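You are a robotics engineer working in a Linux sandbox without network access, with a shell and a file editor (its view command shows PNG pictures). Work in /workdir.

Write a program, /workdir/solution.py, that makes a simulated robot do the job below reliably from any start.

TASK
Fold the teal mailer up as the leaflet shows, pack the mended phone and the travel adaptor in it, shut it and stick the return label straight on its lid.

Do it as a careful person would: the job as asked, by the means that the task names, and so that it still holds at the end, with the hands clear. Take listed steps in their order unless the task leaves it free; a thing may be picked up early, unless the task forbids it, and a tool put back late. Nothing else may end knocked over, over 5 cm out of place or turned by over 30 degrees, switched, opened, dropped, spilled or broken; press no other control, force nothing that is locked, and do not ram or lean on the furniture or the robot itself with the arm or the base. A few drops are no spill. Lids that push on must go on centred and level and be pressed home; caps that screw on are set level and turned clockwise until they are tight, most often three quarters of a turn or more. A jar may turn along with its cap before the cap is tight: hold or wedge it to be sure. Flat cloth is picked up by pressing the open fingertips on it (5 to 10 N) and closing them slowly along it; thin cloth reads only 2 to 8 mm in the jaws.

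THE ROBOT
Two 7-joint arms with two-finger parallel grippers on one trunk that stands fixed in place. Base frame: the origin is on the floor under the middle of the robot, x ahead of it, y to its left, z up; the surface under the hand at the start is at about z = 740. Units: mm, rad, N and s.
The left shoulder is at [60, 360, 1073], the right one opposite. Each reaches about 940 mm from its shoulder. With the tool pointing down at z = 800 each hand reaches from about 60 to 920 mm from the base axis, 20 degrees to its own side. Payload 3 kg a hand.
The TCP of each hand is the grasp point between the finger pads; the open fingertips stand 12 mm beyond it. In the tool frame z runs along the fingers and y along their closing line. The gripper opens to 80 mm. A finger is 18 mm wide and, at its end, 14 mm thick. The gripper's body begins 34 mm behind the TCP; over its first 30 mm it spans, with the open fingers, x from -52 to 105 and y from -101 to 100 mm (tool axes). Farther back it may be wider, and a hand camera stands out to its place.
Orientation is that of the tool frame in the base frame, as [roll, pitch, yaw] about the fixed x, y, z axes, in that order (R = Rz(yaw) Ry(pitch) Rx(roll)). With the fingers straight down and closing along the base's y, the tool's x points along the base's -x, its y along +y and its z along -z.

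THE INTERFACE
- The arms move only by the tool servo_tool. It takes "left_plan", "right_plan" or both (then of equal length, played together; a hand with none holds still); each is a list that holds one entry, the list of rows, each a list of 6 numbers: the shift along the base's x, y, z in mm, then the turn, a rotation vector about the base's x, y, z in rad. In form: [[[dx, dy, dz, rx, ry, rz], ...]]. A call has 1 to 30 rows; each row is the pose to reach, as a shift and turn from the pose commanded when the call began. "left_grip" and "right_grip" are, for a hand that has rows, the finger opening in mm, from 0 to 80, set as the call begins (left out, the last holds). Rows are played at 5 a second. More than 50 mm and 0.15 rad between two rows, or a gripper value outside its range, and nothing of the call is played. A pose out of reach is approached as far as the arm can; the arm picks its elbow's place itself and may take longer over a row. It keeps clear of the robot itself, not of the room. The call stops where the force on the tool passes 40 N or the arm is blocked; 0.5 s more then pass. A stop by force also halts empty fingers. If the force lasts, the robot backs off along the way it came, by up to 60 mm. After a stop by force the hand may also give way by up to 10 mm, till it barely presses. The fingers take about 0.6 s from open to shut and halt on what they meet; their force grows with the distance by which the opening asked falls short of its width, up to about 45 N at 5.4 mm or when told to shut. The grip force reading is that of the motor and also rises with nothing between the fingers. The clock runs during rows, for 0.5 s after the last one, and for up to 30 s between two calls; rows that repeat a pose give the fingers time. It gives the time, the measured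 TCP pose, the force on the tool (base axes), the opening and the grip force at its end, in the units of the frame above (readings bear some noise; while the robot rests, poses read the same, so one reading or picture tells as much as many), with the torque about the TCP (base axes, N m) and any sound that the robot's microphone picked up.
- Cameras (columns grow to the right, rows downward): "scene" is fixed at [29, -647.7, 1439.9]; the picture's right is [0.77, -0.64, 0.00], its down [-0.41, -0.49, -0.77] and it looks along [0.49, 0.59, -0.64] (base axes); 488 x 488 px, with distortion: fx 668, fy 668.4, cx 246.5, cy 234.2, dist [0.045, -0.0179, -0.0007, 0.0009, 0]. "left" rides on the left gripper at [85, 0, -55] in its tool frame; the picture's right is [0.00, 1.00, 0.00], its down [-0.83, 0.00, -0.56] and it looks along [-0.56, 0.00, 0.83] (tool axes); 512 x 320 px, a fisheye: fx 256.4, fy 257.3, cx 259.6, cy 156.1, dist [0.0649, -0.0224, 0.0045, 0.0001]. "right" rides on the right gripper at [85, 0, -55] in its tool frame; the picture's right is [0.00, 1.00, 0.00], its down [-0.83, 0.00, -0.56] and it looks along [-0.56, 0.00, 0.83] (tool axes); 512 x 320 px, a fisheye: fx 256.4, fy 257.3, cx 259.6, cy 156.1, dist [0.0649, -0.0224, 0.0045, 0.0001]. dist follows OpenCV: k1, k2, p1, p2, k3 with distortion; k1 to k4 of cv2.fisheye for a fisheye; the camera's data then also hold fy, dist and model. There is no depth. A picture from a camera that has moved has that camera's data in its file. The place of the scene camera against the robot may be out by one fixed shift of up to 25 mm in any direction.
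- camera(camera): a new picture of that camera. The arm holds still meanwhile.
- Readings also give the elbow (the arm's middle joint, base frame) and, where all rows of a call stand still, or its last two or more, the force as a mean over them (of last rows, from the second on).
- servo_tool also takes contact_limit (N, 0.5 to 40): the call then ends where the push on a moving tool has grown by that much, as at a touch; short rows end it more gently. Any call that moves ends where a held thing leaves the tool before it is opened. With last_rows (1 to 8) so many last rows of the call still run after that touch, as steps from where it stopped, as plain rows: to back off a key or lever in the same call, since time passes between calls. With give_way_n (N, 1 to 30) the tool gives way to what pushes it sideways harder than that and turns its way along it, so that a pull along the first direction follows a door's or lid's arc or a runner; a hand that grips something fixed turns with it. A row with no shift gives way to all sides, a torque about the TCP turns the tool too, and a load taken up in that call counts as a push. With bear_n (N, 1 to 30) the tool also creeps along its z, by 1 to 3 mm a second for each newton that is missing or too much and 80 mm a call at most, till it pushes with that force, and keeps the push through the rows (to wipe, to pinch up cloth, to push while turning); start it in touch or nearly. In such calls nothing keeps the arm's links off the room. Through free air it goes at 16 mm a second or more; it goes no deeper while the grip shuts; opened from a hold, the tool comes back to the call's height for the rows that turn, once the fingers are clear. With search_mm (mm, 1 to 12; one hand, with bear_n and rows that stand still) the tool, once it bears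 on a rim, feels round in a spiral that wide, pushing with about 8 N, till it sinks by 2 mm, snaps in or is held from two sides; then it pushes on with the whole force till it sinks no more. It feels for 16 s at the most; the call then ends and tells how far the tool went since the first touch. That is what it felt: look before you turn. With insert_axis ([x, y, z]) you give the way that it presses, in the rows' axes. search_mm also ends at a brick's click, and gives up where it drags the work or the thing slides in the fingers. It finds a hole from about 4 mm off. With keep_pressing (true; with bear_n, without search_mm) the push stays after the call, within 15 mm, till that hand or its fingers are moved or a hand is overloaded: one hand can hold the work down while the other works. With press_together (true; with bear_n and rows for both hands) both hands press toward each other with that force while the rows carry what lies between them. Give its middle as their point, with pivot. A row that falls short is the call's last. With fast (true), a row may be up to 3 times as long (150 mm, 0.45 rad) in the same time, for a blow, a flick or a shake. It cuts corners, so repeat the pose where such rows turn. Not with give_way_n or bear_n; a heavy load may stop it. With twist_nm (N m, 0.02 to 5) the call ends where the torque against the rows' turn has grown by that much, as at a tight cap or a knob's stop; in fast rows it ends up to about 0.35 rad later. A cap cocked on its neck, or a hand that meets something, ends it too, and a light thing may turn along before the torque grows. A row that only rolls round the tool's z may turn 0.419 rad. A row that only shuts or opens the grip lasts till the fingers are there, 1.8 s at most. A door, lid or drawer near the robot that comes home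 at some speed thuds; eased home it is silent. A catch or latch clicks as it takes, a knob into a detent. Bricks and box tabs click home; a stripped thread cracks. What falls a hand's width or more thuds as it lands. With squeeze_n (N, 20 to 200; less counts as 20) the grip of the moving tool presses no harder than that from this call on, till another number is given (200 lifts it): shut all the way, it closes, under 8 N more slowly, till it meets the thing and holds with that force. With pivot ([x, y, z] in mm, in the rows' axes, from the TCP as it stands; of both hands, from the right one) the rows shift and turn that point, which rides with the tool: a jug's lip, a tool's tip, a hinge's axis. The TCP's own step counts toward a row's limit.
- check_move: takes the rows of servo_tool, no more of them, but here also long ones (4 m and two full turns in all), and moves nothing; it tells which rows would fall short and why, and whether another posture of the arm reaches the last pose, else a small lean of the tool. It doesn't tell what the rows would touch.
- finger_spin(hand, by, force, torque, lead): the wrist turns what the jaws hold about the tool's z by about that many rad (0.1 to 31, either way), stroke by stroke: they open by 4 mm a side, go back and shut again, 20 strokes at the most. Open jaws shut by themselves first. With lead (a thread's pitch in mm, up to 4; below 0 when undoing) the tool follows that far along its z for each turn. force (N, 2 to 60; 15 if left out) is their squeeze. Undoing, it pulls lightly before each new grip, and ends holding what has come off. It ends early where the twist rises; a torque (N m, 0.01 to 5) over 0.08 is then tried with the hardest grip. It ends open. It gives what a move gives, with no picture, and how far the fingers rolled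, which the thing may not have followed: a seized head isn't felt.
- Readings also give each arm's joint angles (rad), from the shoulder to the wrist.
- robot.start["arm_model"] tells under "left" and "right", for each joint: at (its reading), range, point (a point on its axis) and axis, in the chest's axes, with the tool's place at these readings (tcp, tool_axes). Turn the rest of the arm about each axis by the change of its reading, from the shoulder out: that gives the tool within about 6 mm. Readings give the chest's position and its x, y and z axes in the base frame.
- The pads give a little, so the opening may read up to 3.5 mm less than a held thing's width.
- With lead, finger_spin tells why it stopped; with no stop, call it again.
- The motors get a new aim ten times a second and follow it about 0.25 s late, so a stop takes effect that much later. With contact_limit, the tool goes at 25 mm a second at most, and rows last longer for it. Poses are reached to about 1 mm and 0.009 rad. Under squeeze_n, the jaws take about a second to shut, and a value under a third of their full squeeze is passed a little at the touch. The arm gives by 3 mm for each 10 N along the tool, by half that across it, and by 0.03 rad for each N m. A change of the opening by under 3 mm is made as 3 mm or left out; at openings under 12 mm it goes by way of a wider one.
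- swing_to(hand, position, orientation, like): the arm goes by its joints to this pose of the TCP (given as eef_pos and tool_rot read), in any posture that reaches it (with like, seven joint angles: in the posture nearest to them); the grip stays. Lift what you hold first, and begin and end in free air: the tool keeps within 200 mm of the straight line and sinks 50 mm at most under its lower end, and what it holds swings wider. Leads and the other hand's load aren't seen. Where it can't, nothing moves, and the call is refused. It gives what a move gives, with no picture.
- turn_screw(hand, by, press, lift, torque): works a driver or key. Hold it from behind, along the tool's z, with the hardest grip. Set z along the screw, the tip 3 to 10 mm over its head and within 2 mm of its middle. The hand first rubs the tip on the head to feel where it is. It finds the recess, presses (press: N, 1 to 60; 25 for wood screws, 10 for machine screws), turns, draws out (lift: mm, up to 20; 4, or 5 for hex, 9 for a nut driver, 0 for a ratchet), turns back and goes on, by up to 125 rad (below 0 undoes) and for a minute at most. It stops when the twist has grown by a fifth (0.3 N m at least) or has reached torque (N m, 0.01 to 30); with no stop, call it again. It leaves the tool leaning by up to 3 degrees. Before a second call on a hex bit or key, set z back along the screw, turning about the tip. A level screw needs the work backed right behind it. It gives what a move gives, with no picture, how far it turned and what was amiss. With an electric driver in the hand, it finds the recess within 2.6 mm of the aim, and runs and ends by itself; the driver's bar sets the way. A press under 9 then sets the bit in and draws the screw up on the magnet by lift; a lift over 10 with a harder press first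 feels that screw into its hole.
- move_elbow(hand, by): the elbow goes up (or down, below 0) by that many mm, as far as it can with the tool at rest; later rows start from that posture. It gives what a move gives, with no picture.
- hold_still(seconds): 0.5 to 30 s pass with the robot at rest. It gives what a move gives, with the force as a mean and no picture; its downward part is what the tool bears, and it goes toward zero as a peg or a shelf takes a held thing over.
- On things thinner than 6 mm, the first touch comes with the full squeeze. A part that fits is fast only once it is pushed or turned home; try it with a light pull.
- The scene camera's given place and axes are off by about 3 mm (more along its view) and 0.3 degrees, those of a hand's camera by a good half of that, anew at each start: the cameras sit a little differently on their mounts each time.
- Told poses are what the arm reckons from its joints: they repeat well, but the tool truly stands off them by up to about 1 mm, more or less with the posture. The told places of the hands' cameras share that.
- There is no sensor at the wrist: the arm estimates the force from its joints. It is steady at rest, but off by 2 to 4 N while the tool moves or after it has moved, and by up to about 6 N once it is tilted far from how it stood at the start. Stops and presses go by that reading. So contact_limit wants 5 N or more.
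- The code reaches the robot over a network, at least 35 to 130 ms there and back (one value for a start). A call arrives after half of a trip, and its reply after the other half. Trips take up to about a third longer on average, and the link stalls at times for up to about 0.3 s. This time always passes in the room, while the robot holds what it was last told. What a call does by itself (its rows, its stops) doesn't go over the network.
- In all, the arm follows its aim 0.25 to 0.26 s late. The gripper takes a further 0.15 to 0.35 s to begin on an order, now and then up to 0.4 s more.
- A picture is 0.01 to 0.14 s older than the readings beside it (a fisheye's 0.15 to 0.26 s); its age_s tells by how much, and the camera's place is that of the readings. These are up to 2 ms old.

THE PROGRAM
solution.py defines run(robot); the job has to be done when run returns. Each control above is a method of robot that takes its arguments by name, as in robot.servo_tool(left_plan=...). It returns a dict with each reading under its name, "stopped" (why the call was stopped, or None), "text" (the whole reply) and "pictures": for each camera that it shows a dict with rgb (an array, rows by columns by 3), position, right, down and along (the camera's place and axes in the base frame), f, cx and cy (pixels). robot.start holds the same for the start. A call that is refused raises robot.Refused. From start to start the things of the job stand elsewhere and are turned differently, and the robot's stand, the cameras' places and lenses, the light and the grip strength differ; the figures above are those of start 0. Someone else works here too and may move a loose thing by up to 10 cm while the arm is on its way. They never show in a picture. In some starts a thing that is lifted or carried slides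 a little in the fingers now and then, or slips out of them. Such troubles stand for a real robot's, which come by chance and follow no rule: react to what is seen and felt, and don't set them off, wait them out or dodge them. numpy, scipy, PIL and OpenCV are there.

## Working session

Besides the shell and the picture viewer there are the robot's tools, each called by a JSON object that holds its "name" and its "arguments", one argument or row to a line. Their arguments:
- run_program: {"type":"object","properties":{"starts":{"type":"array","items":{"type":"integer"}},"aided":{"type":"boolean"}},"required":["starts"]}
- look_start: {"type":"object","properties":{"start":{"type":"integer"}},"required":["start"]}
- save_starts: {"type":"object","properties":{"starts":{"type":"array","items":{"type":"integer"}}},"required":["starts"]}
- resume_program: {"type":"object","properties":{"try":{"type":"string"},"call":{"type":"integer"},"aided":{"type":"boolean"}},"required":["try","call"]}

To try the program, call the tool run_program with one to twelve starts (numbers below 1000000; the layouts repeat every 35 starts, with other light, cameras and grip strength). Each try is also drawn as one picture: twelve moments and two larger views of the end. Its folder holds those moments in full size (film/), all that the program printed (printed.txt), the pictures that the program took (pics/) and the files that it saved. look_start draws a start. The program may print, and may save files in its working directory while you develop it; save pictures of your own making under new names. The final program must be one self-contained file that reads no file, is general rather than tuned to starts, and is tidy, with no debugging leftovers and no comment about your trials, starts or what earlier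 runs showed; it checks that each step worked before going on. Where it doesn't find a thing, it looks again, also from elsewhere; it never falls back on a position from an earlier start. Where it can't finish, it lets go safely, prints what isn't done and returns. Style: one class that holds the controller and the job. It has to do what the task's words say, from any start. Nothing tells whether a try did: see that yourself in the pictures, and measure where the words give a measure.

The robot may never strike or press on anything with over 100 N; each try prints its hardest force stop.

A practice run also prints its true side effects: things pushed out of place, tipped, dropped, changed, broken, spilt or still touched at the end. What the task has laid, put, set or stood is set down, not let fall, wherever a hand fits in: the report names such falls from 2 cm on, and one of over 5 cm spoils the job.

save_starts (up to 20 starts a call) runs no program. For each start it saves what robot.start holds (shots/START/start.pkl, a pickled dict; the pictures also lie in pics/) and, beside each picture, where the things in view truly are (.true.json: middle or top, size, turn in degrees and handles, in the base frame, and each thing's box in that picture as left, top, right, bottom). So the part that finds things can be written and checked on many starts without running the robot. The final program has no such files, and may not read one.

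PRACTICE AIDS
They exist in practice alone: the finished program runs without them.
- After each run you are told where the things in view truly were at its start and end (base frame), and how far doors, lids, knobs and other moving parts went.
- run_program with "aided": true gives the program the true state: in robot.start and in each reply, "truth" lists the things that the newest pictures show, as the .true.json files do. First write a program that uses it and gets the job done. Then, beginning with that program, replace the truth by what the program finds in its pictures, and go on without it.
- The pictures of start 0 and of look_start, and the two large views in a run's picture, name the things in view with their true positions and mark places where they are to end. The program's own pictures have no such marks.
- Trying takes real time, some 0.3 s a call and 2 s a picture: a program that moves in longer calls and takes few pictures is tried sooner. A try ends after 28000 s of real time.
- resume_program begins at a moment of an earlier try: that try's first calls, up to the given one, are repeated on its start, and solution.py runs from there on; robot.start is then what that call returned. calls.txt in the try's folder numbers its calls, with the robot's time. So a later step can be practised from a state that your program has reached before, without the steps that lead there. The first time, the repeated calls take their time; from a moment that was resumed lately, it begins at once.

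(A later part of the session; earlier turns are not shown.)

```bash
cd /workdir && wc -l src/*.py && cat src/e_job.py
```

```text
  177 src/a_head.py
  248 src/b_arms.py
  281 src/c_eyes.py
  359 src/d_scene.py
  764 src/e_job.py
 1829 total
    # ---------------------------------------------------------------- holding the mailer

    def look(self, hand, **changes):
        """Measures the mailer with a free hand's camera, from that hand's side.

        Folds that have just been made are given as (likely angle, doubt); side_ is that side.
        """
        changes = {name.replace('side_', hand + '_').replace('_', ' '): value
                   for name, value in changes.items()}
        for place in (at(115, 15, 240), at(130, 50, 280), at(100, -10, 260)):
            self.reach(hand, [mirror(place @ tool(0, 8), SIDE[hand])], 80)
            if self.measure([self.picture(hand)], changes):
                return
        raise Trouble('the mailer does not look as it should')

    def demand(self, name, low, high):
        if not low <= self.folds[name] <= high:
            raise Trouble(f'the {name} panel stands at {self.folds[name]:.0f} degrees')

    def check_pinch(self, hand, low=1.2, high=5.5):
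        if not low < self.width(hand) < high:
            raise Trouble(f'the {hand} hand has missed the card')

    def pin(self, hand, pose, force):
        """Presses the card onto the table with shut fingertips."""
        self.reach(hand, [at(z=9) @ pose], 0)
        free = self.force(hand)[2]
        self.move(hand, at(z=-1.5) @ pose, step=3)
        deeper = np.clip((force - self.force(hand)[2] + free) / 3, 0, 5)
        self.move(hand, at(z=-1.5 - deeper) @ pose, step=1.5)

    @staticmethod
    def on_front(x, angle, up, camera=0, lean=0):
        """A grip on the front wall at that angle, x toward the left and up from its crease."""
        return (at(0, -51.5, 1.5) @ rz(180) @ rx(angle) @ at(x, up) @ rx(-90) @ ry(lean)
                @ tool(camera))

    def front_grip(self, hand, x, lean, up=46, angle=90):
        return mirror(self.on_front(x, angle, up, lean=lean), -SIDE[hand])

    def hold_front(self, hand, x=58, lean=17, up=46, then=()):
        """Sees to it that this hand, and it alone, pinches the front wall from above."""
        if self.holder == hand:
            return
        leaning = self.folds['front'] < 78
        angle = 70 if self.folds['front'] < 46 else 90 - 2 * leaning
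        grip = self.front_grip(hand, x, lean, up, angle)
        wide = at(*leaning * vec(0, -14 * sind(angle), -14 * cosd(angle))) @ grip
        self.reach(hand, [at(z=50) @ wide, grip, *then], 66 if leaning else 38)
        self.move(hand, at(z=-4) @ wide, step=20)
        free = self.force(hand)[2]
        self.move(hand, [at(z=-2) @ wide, at(z=-1) @ grip], 0, step=5, hold=2)
        for _ in range(3):
            push = self.force(hand)[2] - free
            if push < 7 and self.width(hand) < 5:
                break
            self.lift(hand, push / 3 + 2, 0, hold=3)
            self.jaws(hand, 6)
            self.move(hand, at(z=-1) @ grip, step=3)
            self.jaws(hand, 0)
        self.check_pinch(hand)
        if angle < 88:
            self.move(hand, [self.front_grip(hand, x, lean, up, a) for a in (80, 90)], step=10)
        self.let_go(OTHER[hand])
        self.holder, self.folds['front'] = hand, 90

    def release(self, hand, opening):
        """Opens from a hard pinch. Card can cling to a pad then; a gentle pinch mostly frees it."""
        held = self.width(hand)
        for spare in (-0.2, 0.3, -0.5, 0.5):
            self.jaws(hand, held + 12)
            self.jaws(hand, max(held + spare, 0))
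            if 2 < self.last[hand + '_grasp_force'] < 25:
                break
        self.jaws(hand, opening)

    def part(self, hand, opening, away):
        """Lets go of the card and moves away; the jaws then feel whether it has come along."""
        grip = self.here(hand)
        for _ in range(6):
            self.release(hand, opening)
            self.move(hand, away, step=15)
            self.jaws(hand, 0)
            if self.width(hand) < 1.2:
                return
            self.move(hand, grip, step=10)
        raise Trouble(f'the card clings to the {hand} hand')

    def let_go(self, hand):
        if self.holder == hand:
            self.part(hand, 26, at(0, -8, 38) @ self.here(hand))
            self.holder = None
            self.move(hand, at(0, -32, 32) @ self.here(hand))

    def shift_to(self, x, y):
        """The motion, in its own frame, that sets the mailer square at a place."""
        return inv(self.box) @ at(x, y, self.TABLE) @ rz(-90)

    def drag(self, hand, y):
        shift = self.shift_to(530, y)
        self.move(hand, shift @ self.here(hand), step=20, load=True)
        self.box = self.box @ shift

    @staticmethod
    def prod(hand, x, y, z, front=0, out=0):
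        """Fingertips at a point on that hand's side, leaning to the front and outward."""
        return mirror(put((x, y, z), ry(out) @ rx(front) @ tool(270)), SIDE[hand])

    # ---------------------------------------------------------------- folding

    def fold_front(self):
        """Takes the front wall where it reaches over the edge and creases it."""
        hand = 'right'

        def grip(angle):
            return self.on_front(-50, angle, 47, 180)

        def under(out, z):
            return put((50, -114 - out, 1.5 + z), at(*-grip(50)[:3, 3]) @ grip(50), (0, 22, -10))

        self.pin('left', put((-70, 10, 0), tool(0, 30), (-9, 0, 12)), 16)
        self.reach(hand, [under(30, 60), under(30, -7), grip(50), grip(115)], 44)
        self.move(hand, under(30, -7), step=20, slack=10)
        self.move(hand, under(2, -7), step=20)
        self.move(hand, grip(50), step=10)
        self.jaws(hand, 10)
        self.lift('left', 3)
        self.jaws(hand, 0)
        self.check_pinch(hand)
        self.home('left')
        self.move(hand, [grip(a) for a in range(49, 125, 5)], turn_step=6)
        self.move(hand, [grip(a) for a in range(120, 79, -10)])
        self.move(hand, at(y=50) @ grip(80))
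        self.box = self.box @ at(y=50)
        self.move(hand, [grip(73), grip(66)])
        self.part(hand, 26, grip(66) @ at(z=-40))
        self.look(hand, front=(56, 12))
        self.demand('front', 35, 90)

    def fold_back(self):
        """Tips the base up about the back wall's crease while the lid stays on the table."""
        hand, other = 'right', 'left'

        def grip(tip, angle, y=0, z=-2):
            return (at(0, y + 51.5, z + 1.5) @ rx(-tip) @ at(0, -51.5, -1.5)
                    @ self.front_grip(hand, 64, 20, angle=angle))

        swing = [grip(*way) for way in ((10, 84, 2), (20, 78, 2), (32, 68, 3), (45, 57, 3),
                                        (58, 46, 4), (70, 36, 4), (82, 26, 4), (95, 15, 4),
                                        (108, 5, 4))]
        press = [grip(*way) for way in ((118, 1, 14), (128, 0, 22), (139, 0, 29))]
        shift = self.shift_to(max(self.edge - 30, 430), self.left_line)
        self.hold_front(hand, 64, 20, then=shift @ np.array([grip(0, 84)] + swing + press))
        self.move(hand, shift @ grip(0, 84, 0, 0), step=25, load=True)
        self.box = self.box @ shift
        self.pin(other, mirror(put((45, 195, 0), rx(-12) @ tool(0, -20), (9, 0, 12)), -1), 20)
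        self.move(hand, swing, step=12, turn_step=6, load=True)
        self.lift(other, 20)
        self.move(other, [at(*way) @ self.here(other) for way in ((-60, 30, 10), (-140, 30, 100))])
        self.home(other)
        self.move(hand, press, step=12, turn_step=6, load=True, slack=35)
        self.last = self.robot.hold_still(seconds=9)
        self.box = self.box @ at(y=25)
        down = [grip(tip, 90 - 0.75 * tip, 0, 8) for tip in range(72, -1, -12)]
        self.move(hand, [grip(130, 4), grip(115, 12), grip(100, 20), grip(85, 29, 0, 3)] + down[:4],
                  step=20, load=True)
        shift = self.shift_to(530, self.left_line)
        self.move(hand, shift @ np.array(down[4:] + [grip(0, 91, 0, -1)]), step=25, load=True)
        self.box = self.box @ shift
        self.travel_height = 1030
        self.look(other, back=(69, 10), lid=(0, 8))
        self.demand('back', 50, 95)

    def fold_ears(self, hand):
        """Turns both ears of a side in, and pushes them on till they stay."""
        def pinch(end, angle):
            crease = at(0, 51.5 * end, 1.5) @ rx(-2 * (end > 0)) @ at(84.9) @ rz(-end * angle)
            attitude = ry(36) @ tool(0) if end > 0 else ry(3) @ tool(180)
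            return mirror(crease @ put((34, 0, 30), attitude), SIDE[hand])

        def push(end, x, z=28):
            return self.prod(hand, x, 3 + 24 * end, z, 12, 20)

        for end, above, opening in ((-1, at(z=55), 30), (1, at(SIDE[hand] * 55, 0, 40), 46)):
            if self.folds[hand + (' back ear' if end > 0 else ' front ear')] > 55:
                continue
            self.reach(hand, [above @ pinch(end, 0)] + [pinch(end, a) for a in (0, 45, 90)]
                       + [push(end, 41)], opening)
            self.move(hand, pinch(end, 0), step=15)
            self.jaws(hand, 0)
            self.check_pinch(hand)
            self.move(hand, [pinch(end, angle) for angle in range(10, 91, 10)], turn_step=6)
            self.release(hand, 26)
            self.move(hand, [push(end, 72), push(end, 41)], step=8, hold=25)
            self.move(hand, [push(end, 74), push(end, 90, 85)], step=20)
        self.look(hand, side_front_ear=(83, 5), side_back_ear=(82, 5))
        self.demand(hand + ' front ear', 55, 110)
        self.demand(hand + ' back ear', 55, 110)

    def left_ears(self):
        self.hold_front('right', 64, 20)
        self.fold_ears('left')

    def right_ears(self):
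        self.hold_front('left')
        self.rise('right', 950)
        self.drag('left', self.right_line)
        self.look('right')
        self.fold_ears('right')

    def raise_side(self, hand):
        """Lifts the mailer a little, slips the fingers under its side flap and creases it up."""
        other, held = OTHER[hand], self.here(OTHER[hand])

        def tips(*ways):
            return [mirror(put(way, rx(40) @ tool(90)), SIDE[hand]) for way in ways]

        if self.folds[hand + ' outer'] > 25:
            return
        self.reach(hand, tips((194, -70, 70), (191, -20, 30), (125, -30, 94)), 0, 900)
        self.go({hand: tips((194, -70, 32)), other: at(0, 15, 62) @ held}, step=15)
        self.move(hand, tips((194, -15, 30), (192, -15, 38)), step=15)
        self.go({hand: tips((190, -30, 42)), other: at(z=-3.5) @ held}, step=15)
        self.move(hand, tips((183, -30, 52), (168, -30, 68), (148, -30, 84), (125, -30, 94),
                             (104, -30, 96)), step=15, hold=20)
        self.move(hand, tips((131, -30, 96), (165, -30, 80), (175, -85, 80), (175, -85, 150)),
                  step=25)
        self.lift(other, -3.5, step=2, hold=2, contact_limit=12)
        self.move(other, at(z=self.pose(other)[2, 3] - self.TABLE - held[2, 3]) @ held)
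        self.check_pinch(other)
        self.look(hand, side_outer=(45, 10), side_top=(0, 8))
        self.demand(hand + ' outer', 25, 80)

    def raise_right(self):
        self.hold_front('left')
        self.raise_side('right')

    def clamp_left(self):
        """Gathers the front and back walls upright in the left jaws and presses the mailer down."""
        hand, bear = 'left', dict(bear_n=20, insert_axis=[0, 0, -1])

        def wedge(angle, roll):
            corner = apply(at(-88, 51.5, 1.5) @ rx(angle - 90), vec(0, -38, 50.8))
            return put(corner, rx(-roll) @ mirror(ry(78) @ tool(180), -1), (-9, -45, 0))

        self.hold_front('right', 35, 0)
        self.look(hand)
        self.reach(hand, [at(-50, 0, 8) @ wedge(64, 16), at(z=8) @ wedge(64, 16), wedge(90, 0)], 62)
        self.move(hand, at(z=7) @ wedge(64, 16), step=15)
        self.move(hand, [wedge(a, 16) for a in range(64, 91, 2)] + [wedge(90, 0)],
                  step=3, turn_step=3, hold=3, **bear)
        self.move(hand, at(0, 3, -1.5) @ self.here(hand), 46, hold=6, keep_pressing=True, **bear)
        self.let_go('right')
        self.look('right', back=(89, 4))
        self.demand('back', 82, 97)
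        self.clamp_height = self.pose('left')[2, 3]

    def roll_side(self, hand):
        """Rolls a side flap over the ears and down inside them."""
        def push(x, z, out):
            return self.prod(hand, x, -10, z, 4, out)

        def curl(x, z, out):
            return push(x, z, out) @ at(y=-27 * SIDE[hand])

        over = [curl(*way) for way in ((71, 93, 25), (63, 79, 25), (57, 68, 23), (52, 56, 15),
                                       (50, 42, 7))] + [self.prod(hand, 76, -10, 28)]
        self.reach(hand, [push(225, 45, 35), push(135, 97, 22)] + over, 0)
        self.move(hand, [push(195, 55, 35), push(165, 80, 28), push(135, 95, 22), push(112, 95, 22)],
                  step=15)
        self.jaws(hand, 40)
        self.clicked = False
        self.move(hand, over[:-1], step=6, turn_step=4, contact_limit=16)
        if self.last['stopped']:
            self.move(hand, over[1], step=6, turn_step=4)
            if hand == 'right':
                self.ease_clamp()
            self.move(hand, over[2:-1], step=6, turn_step=4)
        self.folds.update({hand + ' outer': 52, hand + ' top': 35, hand + ' inner': 65})
        self.move(hand, over[-1], step=6, turn_step=4)
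        self.move(hand, self.prod(hand, 82, -10, 27), 24, step=2, hold=3)
        self.pinch_wall(hand)

    def pinch_wall(self, hand):
        """Squeezes a side wall flat. Its tab scrapes over the base, so that can take several goes."""
        for _ in range(6):
            with suppress(Trouble):
                self.move(hand, self.prod(hand, 84.5, -10, 23), step=2, hold=1)
                self.jaws(hand, 0, 4)
            if self.width(hand) < 11.5:
                break
            self.jaws(hand, 26)
        self.check_pinch(hand, 6, 14)

    def seat_tab(self, hand):
        """Presses a wall's tab home with the palm; jaws that just fit keep it over its slot."""
        def press(z, grip=None, step=1.5):
            with suppress(Trouble):
                self.move(hand, self.prod(hand, 84.5, -10, z), grip, step=step, hold=4)

        for opening, step in ((9.5, 8), (9.2, 10), (8.5, 11), (9.8, 12), (7.5, 12), (6, 12)):
            press(23, 14)
            press(13)
            press(21, step=3)
            press(21, opening)
            press(11)
            if not self.clicked:
                press(-6, step=step)
                press(12)
            press(23, 16, 3)
            if self.clicked:
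                press(13)
                press(23, step=3)
                self.lift(hand, 69, 30)
                self.folds.update({f'{hand} {name}': 90 for name in
                                   ('outer', 'top', 'inner', 'front ear', 'back ear')}, back=90)
                return
            self.pinch_wall(hand)
        raise Trouble(f'the {hand} tab does not click home')

    def ease_clamp(self):
< truncated lines 329-455 >
...ht')
        self.home('right')
        self.let_go(hand)
        self.look(hand, lid=(-22, 10))
        grip = self.prod(hand, 85, -24, 42, 25)
        self.reach(hand, [at(z=45) @ grip, grip], 28)
        self.move(hand, grip, step=10)
        self.jaws(hand, 0)
        self.check_pinch(hand, 6, 14)
        if self.folds['flap'] < 55:
            self.square_wing('right')

    def fold_flap(self):
        hand = 'right'

        def grip(lid, flap, up=45):
            return (self.lid(lid) @ at(25, 99.6) @ rx(flap) @ at(y=up) @ rx(-90) @ ry(20) @ tool(0))

        bend = [grip(-20 - 0.4 * flap, flap) for flap in range(0, 121, 15)]
        if self.folds['flap'] > 55:
            self.reach(hand, [grip(-35, 64, 95), self.gable(0), self.on_lid(90)], 64)
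            return
        self.reach(hand, [grip(-18, 8, 90), grip(-18, 8)] + bend, 64)
        self.move(hand, grip(-20, 4), step=15)
        self.jaws(hand, 0)
        self.check_pinch(hand)
        self.move(hand, bend[1:], step=12, turn_step=5, hold=35)
        self.folds['flap'] = 72
        self.move(hand, [grip(-55, 98), grip(-35, 64)], step=12, turn_step=5)
        self.release(hand, 40)
        self.withdraw(hand, 45)

    @staticmethod
    def finger(point, lean, offset):
        """The right hand leaning to the front, with a spot between its fingertips at a point."""
        return put(point, rx(lean) @ ry(8) @ tool(0), (0, offset, 12))

    def on_flap(self, lid, flap, up, off=0):
        return apply(self.lid(lid) @ at(15, 99.6) @ rx(flap), vec(0, up, -1.5 - off))

    def gable(self, lid, opening=38, flap=119):
        """Open jaws astride the flap's crease, where lid and flap are 38 apart."""
        lean = lid / 2 - 12
        a = np.radians(lid - lean)
        b = np.radians(180 - flap) - a
        depth = (38 - 1.5 / np.cos(a) - 1.5 / np.cos(b)) / (np.tan(a) + np.tan(b))
        return self.finger(self.on_flap(lid, flap, depth / np.cos(b) + 1.5 * np.tan(b)), lean,
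                           opening / 2)

    def on_lid(self, lid, opening=62):
        """The far finger on the lid, where it stands at the end of the gable's way."""
        return self.finger(apply(self.lid(lid), vec(15, 60.2, -1.5)), 22, -opening / 2)

    def bend_flap_in(self):
        """Sweeps the flap down with one finger, till lid and flap stand as a gable in the jaws."""
        hand = 'right'

        def sweep(lid, flap, off=0):
            over = lid + flap > 90
            return self.finger(self.on_flap(lid, flap, 49 - 11 * over, off), 0, 45 - 12 * over)

        self.move(hand, at(z=40) @ sweep(-35, 66, 8), 64)
        self.move(hand, [sweep(-35, 66, 8), sweep(-26, 78), sweep(-18, 90)], step=8)
        self.move(hand, [sweep(-20, 105), sweep(-25, 115)], step=6)
        self.move(hand, [self.gable(-12, 64, 118), self.gable(0, 64)], step=5)
        for opening in (50, 38):
            self.move(hand, self.gable(0, opening), opening, step=3, hold=2)
        self.part('left', 28, at(0, -12, 36) @ self.here('left'))
        self.move('left', at(-70, -38, 24) @ self.here('left'), step=20)

    def tuck_flap(self):
        """Steers the flap down behind the front wall, with the left camera watching.

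        It is kept off that wall till its tip is past the thumb notch, where it could catch.
        """
        hand = 'right'

        def watch(lid):
            self.folds.update(lid=lid, flap=119)
            self.measure([self.picture('left')], {'lid': (lid, 6), 'flap': (119, 6)})

        self.reach('left', [at(-150, -20, 200) @ tool(180, -5)], 80)
        for lids in ((10, 20, 30), (40, 50), (56, 61)):
            self.move(hand, [self.gable(lid) for lid in lids], step=8, turn_step=4)
            watch(lids[-1])
        for deepest in (68, 69, 69):
            self.move(hand, [self.gable(64), self.gable(deepest)], step=3, turn_step=2)
            for more, opening in ((1, 46), (2, 54), (4, 62)):
                self.move(hand, self.on_lid(deepest + more, opening), opening, step=2, hold=1)
            self.move(hand, [self.on_lid(76), self.on_lid(84)], step=3, contact_limit=12)
            if not self.last['stopped']:
                self.folds.update(lid=84, flap=92)
                self.home('left')
                return
            for opening in (62, 54, 46, 38):
                self.move(hand, self.on_lid(64, opening), opening, step=2, hold=1)
            watch(64)
        raise Trouble('the flap catches')

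    def press_lid(self):
        hand = 'right'
        if self.here(hand)[2, 3] > 90:
            self.reach(hand, [self.on_lid(self.folds['lid'] - 12), self.on_lid(96)], 62)
            self.move(hand, self.on_lid(86), step=3)
        self.move(hand, self.on_lid(91), step=1.5)
        self.move(hand, self.on_lid(96), step=1, hold=40)
        self.lift(hand, 60)
        self.look(hand, lid=(90, 8), flap=(88, 3))
        self.demand('lid', 85, 97)
        self.travel_height = 950

    # ---------------------------------------------------------------- the label

    def on_label(self, bend, opening=0, out=2, z=0, tilt=0):
        """A pinch on the label's near left corner, in the frame of the label lying flat.

        Its near third is bent up by bend, and the rest is tilted up about its far edge.
        """
        tab = 21.3 + out
        return put((-36, 32 - 42.7 * cosd(tilt) - tab * cosd(bend),
                    z + 42.7 * sind(tilt) + tab * sind(bend)),
                   rx(self.label_slant) @ tool(0), (0, opening / 2, 1))

    def reach_label(self, hand):
        """Goes above the label's corner, more steeply where the arm has no room otherwise.

        Gives the label's frame and the opening of the jaws.
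        """
        self.reach(hand, [self.things['label'] @ at(10, -80, 200) @ tool(270, 10)], 80,
                   frame=np.eye(4))
        self.things['label'] = self.seek('label', [self.picture(hand)])
        frame = self.things['label'] @ at(z=THINGS['label'][2])
        for self.label_slant in (42, 38, 34):
            opening, out = 17.4 / sind(self.label_slant), self.label_slant - 22
            path = [frame @ self.on_label(*way) for way in (
                (0, opening, out, 40), (0, opening, out, -5), (45,), (48, 0, 2, 60))]
            if self.poise(hand, path, self.travel_height):
                self.move(hand, path[0], opening, frame=np.eye(4))
                return frame, opening
        raise Trouble('the label is out of reach')

    def take_label(self):
        """Bends the label's free corner up, pinches it and twists it off the liner."""
        hand, pinch = 'right', self.on_label
        if self.label_hand:
            return
        for _ in range(4):
            frame, opening = self.reach_label(hand)
            seen = self.fit_thing('label', [self.picture(hand)], self.things['label'])
            if seen is not None and norm(step_to(seen, self.things['label'])[:2]) < 4:
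                break
        else:
            raise Trouble('the label is not where it was seen')
        self.move(hand, [at(z=-45) @ inv(frame) @ self.aim[hand], pinch(0, opening, 0, -5)],
                  step=10, frame=frame)
        self.move(hand, [pinch(bend, opening, bend / 30) for bend in (0, 15, 30, 43)], step=3,
                  frame=frame)
        free = self.force(hand)
        self.move(hand, pinch(45, 12, 1), 12, step=3, frame=frame)
        self.move(hand, pinch(48), 0, step=2, hold=4, frame=frame)
        middle = at(*pinch(48)[:3, 3])
        for twist in (3, 3, 4, 5, 3, 6, 4, 7):
            for y, z in ((-5, 2), (-3, 8), (-3, 14)):
                self.move(hand, at(0, y, z) @ middle @ ry(twist) @ inv(middle) @ pinch(48),
                          step=2, turn_step=2, hold=3, frame=frame)
                if z > 2 and norm(self.force(hand) - free) > 6.5:
                    break
            else:
                self.label_hand = hand
                self.move(hand, at(0, -10, 60) @ pinch(48), step=15, frame=frame)
                return
            self.move(hand, at(0, 1, -1) @ pinch(48), step=3, frame=frame)
        raise Trouble('the label does not come off')

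    def label_offset(self, place):
        """How the label that is being laid lies against its place, as the left camera sees it."""
        outline = raised(loop(rect(-44, 44, -10, 32), 3), 0)
        x, share = self.fit(
            [self.picture('left')],
            lambda x: [apply(place @ flat(*x[:3]) @ at(y=32) @ rx(-12 - x[3]) @ at(y=-32), outline)],
            (6, 6, 8, 4), 'bright', (12, 9, 6, 4, 3, 3))
        if share < 0.3:
            self.label_hand = None
            raise Trouble('the label is not in the hand')
        return flat(*x[:3])

    def stick_label(self):
        """Lays the label on the lid, tacks it with the left hand and presses all of it on."""
        hand, other = 'right', 'left'

        def lay(*tilts):
            return [self.on_label(48, tilt=tilt) for tilt in tilts]

        def tack(x, y, z):
            return put((x, y, z), rx(-30) @ tool(90), (9, 0, 12))

        place = frame = self.box @ at(20, 1, 64.5)
        self.reach(hand, [at(z=50) @ lay(52)[0], *lay(0)], frame=frame)
        self.reach(other, [at(35, 110, 150) @ tool(270, 34)], 80, frame=place)
        for last in (False, False, True):
            self.move(hand, at(z=6) @ lay(52)[0], step=15, frame=frame)
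            self.move(hand, lay(52, 40, 30, 20, 10), step=4, frame=frame)
            offset = self.label_offset(place)
            if last or (norm(offset[:2, 3]) < 3.5 and abs(yaw_of(offset)) < 1.5):
                break
            self.move(hand, lay(30, 52), step=8, frame=frame)
            frame = place @ inv(offset) @ inv(place) @ frame
        self.move(hand, lay(4), step=4, frame=frame)
        self.move(other, at(-130, 110, 170) @ tool(270, 10), frame=place)
        self.reach(other, [tack(-110, 90, 70), tack(-20, 40, 30), tack(-20, 24, 0)], 0, frame=place)
        self.move(other, [tack(-20, 40, 30), tack(-20, 24, 8)], step=15, frame=place)
        self.move(other, tack(-20, 24, -3), step=2, hold=3, frame=place)
        self.label_hand = None
        self.move(hand, self.on_label(48, 8, 4, 1, 4), 8, step=2, hold=3, frame=frame)
        self.move(hand, self.on_label(48, 8, 22, 1, 4), step=3, frame=frame)
        clear = self.on_label(48, 8, 60, 1, 4)
        self.move(hand, [clear, at(150, -20, 30) @ clear], frame=frame)
        self.home(hand)
        self.lift(other, 30)
        self.move(other, put((0, 0, 12), tool(90)), step=20, frame=place)
        for y, way in ((21, 1), (0, -1), (-21, 1)):
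            for x in (-29 * way, 0, 29 * way):
                self.move(other, put((x, y, 5), tool(90)), step=12, frame=place)
                self.move(other, put((x, y, y / 25 - 4), tool(90)), step=2.5, hold=1, frame=place)
                self.lift(other, 9)
        self.look(other, lid=(90, 8))
        self.demand('lid', 85, 97)
        self.reach(other, [at(-10, 0, 170) @ tool(180, 10)])
        base = at(20, 1, 64.5 - THINGS['label'][2])
        seen = self.fit_thing('label', [self.picture(other)], self.box @ base)
        if seen is None or abs(yaw_of(inv(self.box) @ seen)) > 5:
            raise Trouble('the label does not lie straight on the lid')
        self.home(other)

    def clear_table(self):
        self.lay_out()
        for name in sorted(('phone', 'adaptor'), key=lambda name: -self.things[name][0, 3]):
            self.park(name)

    # ---------------------------------------------------------------- the whole job

    def clear_hand(self, hand):
        """Sets down what a hand carries, opens it and takes it up and away."""
        with suppress(Trouble, self.robot.Refused):
            if self.holder == hand:
                self.let_go(hand)
            elif self.width(hand) > 35 and self.last[hand + '_grasp_force'] > 15:
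                self.lift(hand, self.TABLE + 12 - self.aim[hand][2, 3], contact_limit=8)
        with suppress(Trouble, self.robot.Refused):
            self.jaws(hand, np.clip(self.width(hand) + 16, 50, 80))
        with suppress(Trouble, self.robot.Refused):
            if self.aim[hand][2, 3] < 900:
                self.withdraw(hand, 60)
            self.rise(hand, self.travel_height)

    def free_hands(self, keep=()):
        for hand in sorted(('right', 'left'), key=lambda hand: hand == self.holder):
            if hand not in keep:
                self.clear_hand(hand)

    def recover(self):
        """Frees the hands, but for a sound hold on the mailer or label, and finds the mailer anew."""
        if self.holder and not 1.2 < self.width(self.holder) < 5.5:
            self.holder = None
        self.free_hands(keep=(self.holder, self.label_hand))
        if self.folds.get('front', 0) > 30:
            if not self.holder:
                self.home('right')
            loose = self.folds['right inner'] < 80 and not self.holder
            doubts = {name: (angle, 10) for name, angle in self.folds.items()}
            self.look(OTHER[self.holder or 'right'],
                      **{**doubts, **({'front': (60, 12), 'back': (69, 12)} if loose else {})})

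    def stages(self):
        return {
            'find the things': [self.survey],
            'make room on the table': [self.clear_table],
            'fold the front wall': [self.bring_blank, self.fold_front],
            'fold the back wall': [self.fold_back],
            'turn in the left ears': [self.left_ears],
            'turn in the right ears': [self.right_ears],
            'lock the right wall': [self.raise_right, self.clamp_left, self.roll_right],
            'lock the left wall': [self.raise_left, self.roll_left],
            'open the lid wide': [self.open_lid],
            'pack the phone': [self.pack_phone],
            'pack the adaptor': [self.pack_adaptor],
            'fold the left wing': [self.left_wing],
            'fold the right wing': [self.right_wing],
            'tuck the flap in': [self.hold_side, self.fold_flap, self.bend_flap_in, self.tuck_flap],
            'press the lid home': [self.press_lid],
            'stick the label on': [self.take_label, self.stick_label]}

    def attempt(self, name, steps):
        """Does a stage, with up to three goes; tells whether it worked."""
        for go in range(3):
            try:
                if go:
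                    self.recover()
                for step in steps:
                    step()
                return True
            except (Trouble, self.robot.Refused) as trouble:
                print(f'Trouble while trying to {name}: {trouble}')
        return False

    def work(self):
        stages = self.stages()
        for number, (name, steps) in enumerate(stages.items()):
            if not self.attempt(name, steps):
                self.free_hands()
                print('Not done:', ', '.join(list(stages)[number:]))
                return
        print('The mailer is folded, packed, shut and labelled.')


def run(robot):
    MailerJob(robot).work()
```

```bash
cd /workdir && sed -n 325,460p src/e_job.py
```

```text
            self.lift('left', max(self.force('left')[2], 0) / 3, hold=2)
            for _ in range(2):
                self.lift('left', height - self.pose('left')[2, 3], hold=2)
            self.aim['left'] = self.pose('left')

    def roll_right(self):
        self.roll_side('right')
        self.ease_clamp()
        self.seat_tab('right')
        clamp = self.here('left')
        self.move('left', at(0, -3, 3) @ clamp, 58, hold=3)
        self.move('left', [at(-30, -3, 12) @ clamp, at(-60, -3, 60) @ clamp])
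        self.home('left')
        self.look('right', side_outer=(90, 8), side_inner=(90, 8))
        self.demand('right outer', 84, 96)

    def raise_left(self):
        self.hold_front('right', up=50)
        self.drag('right', self.left_line)
        self.raise_side('left')

    def roll_left(self):
        self.roll_side('left')
        self.seat_tab('left')
        self.look('left', side_outer=(90, 8), side_inner=(90, 8))
        self.demand('left outer', 84, 96)

    # ---------------------------------------------------------------- packing

    def open_lid(self):
        """Bends the lid back with the hand's body, to make room for packing."""
        def tips(*ways):
            return [put((-40, y, z), ry(-8) @ tool(180)) for y, z in ways]

        self.hold_front('right', up=50)
        self.reach('left', tips((-62, 76), (10, 76), (10, 28)), 0)
        self.move('left', tips((-20, 76), (10, 70), (10, 28)), step=10, hold=20)
        self.move('left', tips((10, 70), (-10, 110)), step=15)
        self.look('left', lid=(-44, 10))
        self.demand('lid', -80, -25)

    def pack(self, name, grips, way, base):
        """Carries a thing into the box and sees that it lies there, base above the table."""
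        way = [at(-170, 0, 50) @ way[0], at(z=60) @ way[0]] + way
        self.carry_thing(name, grips, lambda grip: list(self.box @ np.array(way)))
        self.look('left', lid=(-46, 10))
        for place in (at(-70, -10, 170), at(-40, -20, 190), at(-90, -25, 160)):
            self.reach('left', [place @ tool(180, 5)], 80)
            seen = self.find_thing(name, [self.picture('left')], base,
                                   gap(self.grid, self.box, vec(80, 50)) < 0)
            if seen is not None:
                self.things[name] = seen
                return
        raise Trouble(f'the {name} is not to be seen in the box')

    def pack_phone(self):
        grip = put((-47, 0, 6), ry(-12) @ tool(180))
        self.pack('phone', [rz(a) @ grip for a in (90, 270)],
                  [put((x, 0, z), ry(4) @ tool(180)) for x, z in ((-72, 88), (-50, 74), (-50, 37))], 3)

    def pack_adaptor(self):
        self.pack('adaptor', [put((0, 0, 13), tool(a)) for a in range(0, 360, 90)],
                  [put((-35, 11, z), tool(180)) for z in (85, 50, 33)], 19)

    # ---------------------------------------------------------------- shutting

    @staticmethod
    def lid(angle):
        """The lid's frame (y up the lid, z out of its inside), 0 upright and 90 shut."""
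        return at(0, 51.5, 64.5) @ rx(90 + angle)

    def fold_wing(self, hand, leaning):
        """Sweeps a wing over with one finger from behind and squeezes it onto the lid."""
        crease = at(76.9, 58) @ rz(-90)
        attitude = self.lid(-4) @ crease @ rz(18) @ rx(-90) @ tool(180)
        attitude[:3, 3] = 0
        finger = (0, np.sign(attitude[:3, 1] @ self.lid(-4)[:3, 2]) * 35, 12)

        def tip(angle, out, ahead):
            return mirror(put(apply(self.lid(angle) @ crease, vec(0, out, ahead)), attitude, finger),
                          SIDE[hand])

        path = [tip(leaning, 75, -16), tip(leaning, 33, -16), tip((leaning - 4) / 2, 33, -5)]
        path += [tip(-4, *way) for way in ((33, 5), (24, 22), (8, 32), (-8, 33), (-22, 30))]
        if self.folds[hand + ' wing'] > 55:
            return
        self.reach(hand, path, 56)
        self.move(hand, path[1:4], step=12)
        self.move(hand, path[4:], step=8)
        self.move(hand, tip(-4, -22, 33), 0, hold=40)
        self.jaws(hand, 64)
        self.withdraw(hand, 70)
        self.look(hand, side_wing=(100, 8), lid=(-22, 10))
        self.demand(hand + ' wing', 55, 130)

    def square_wing(self, hand):
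        """Pinches a wing square to the lid."""
        pinch = self.prod(hand, 77, 52, 133, 12)
        self.reach(hand, [at(0, -8, 40) @ pinch, pinch], 44)
        self.move(hand, pinch, step=15)
        self.move(hand, pinch, 0, hold=3)
        self.check_pinch(hand)
        self.release(hand, 44)
        self.move(hand, at(0, -8, 40) @ pinch, step=15)
        self.folds[hand + ' wing'] = 90

    def left_wing(self):
        self.hold_front('right', up=50)
        self.fold_wing('left', -52)
        self.square_wing('left')

    def right_wing(self):
        if self.holder != 'left':
            self.let_go('right')
            self.home('right')
            self.look('left', lid=(-24, 10))
            self.hold_front('left', 35, 0, 53)
        self.fold_wing('right', -35)

    def hold_side(self):
        """Changes to a hold on the left wall, out of the way of the lid and its flap."""
        hand = 'left'
        self.demand('lid', -80, 12)
        self.let_go('right')
        self.home('right')
        self.let_go(hand)
        self.look(hand, lid=(-22, 10))
        grip = self.prod(hand, 85, -24, 42, 25)
        self.reach(hand, [at(z=45) @ grip, grip], 28)
        self.move(hand, grip, step=10)
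        self.jaws(hand, 0)
        self.check_pinch(hand, 6, 14)
        if self.folds['flap'] < 55:
            self.square_wing('right')

    def fold_flap(self):
```

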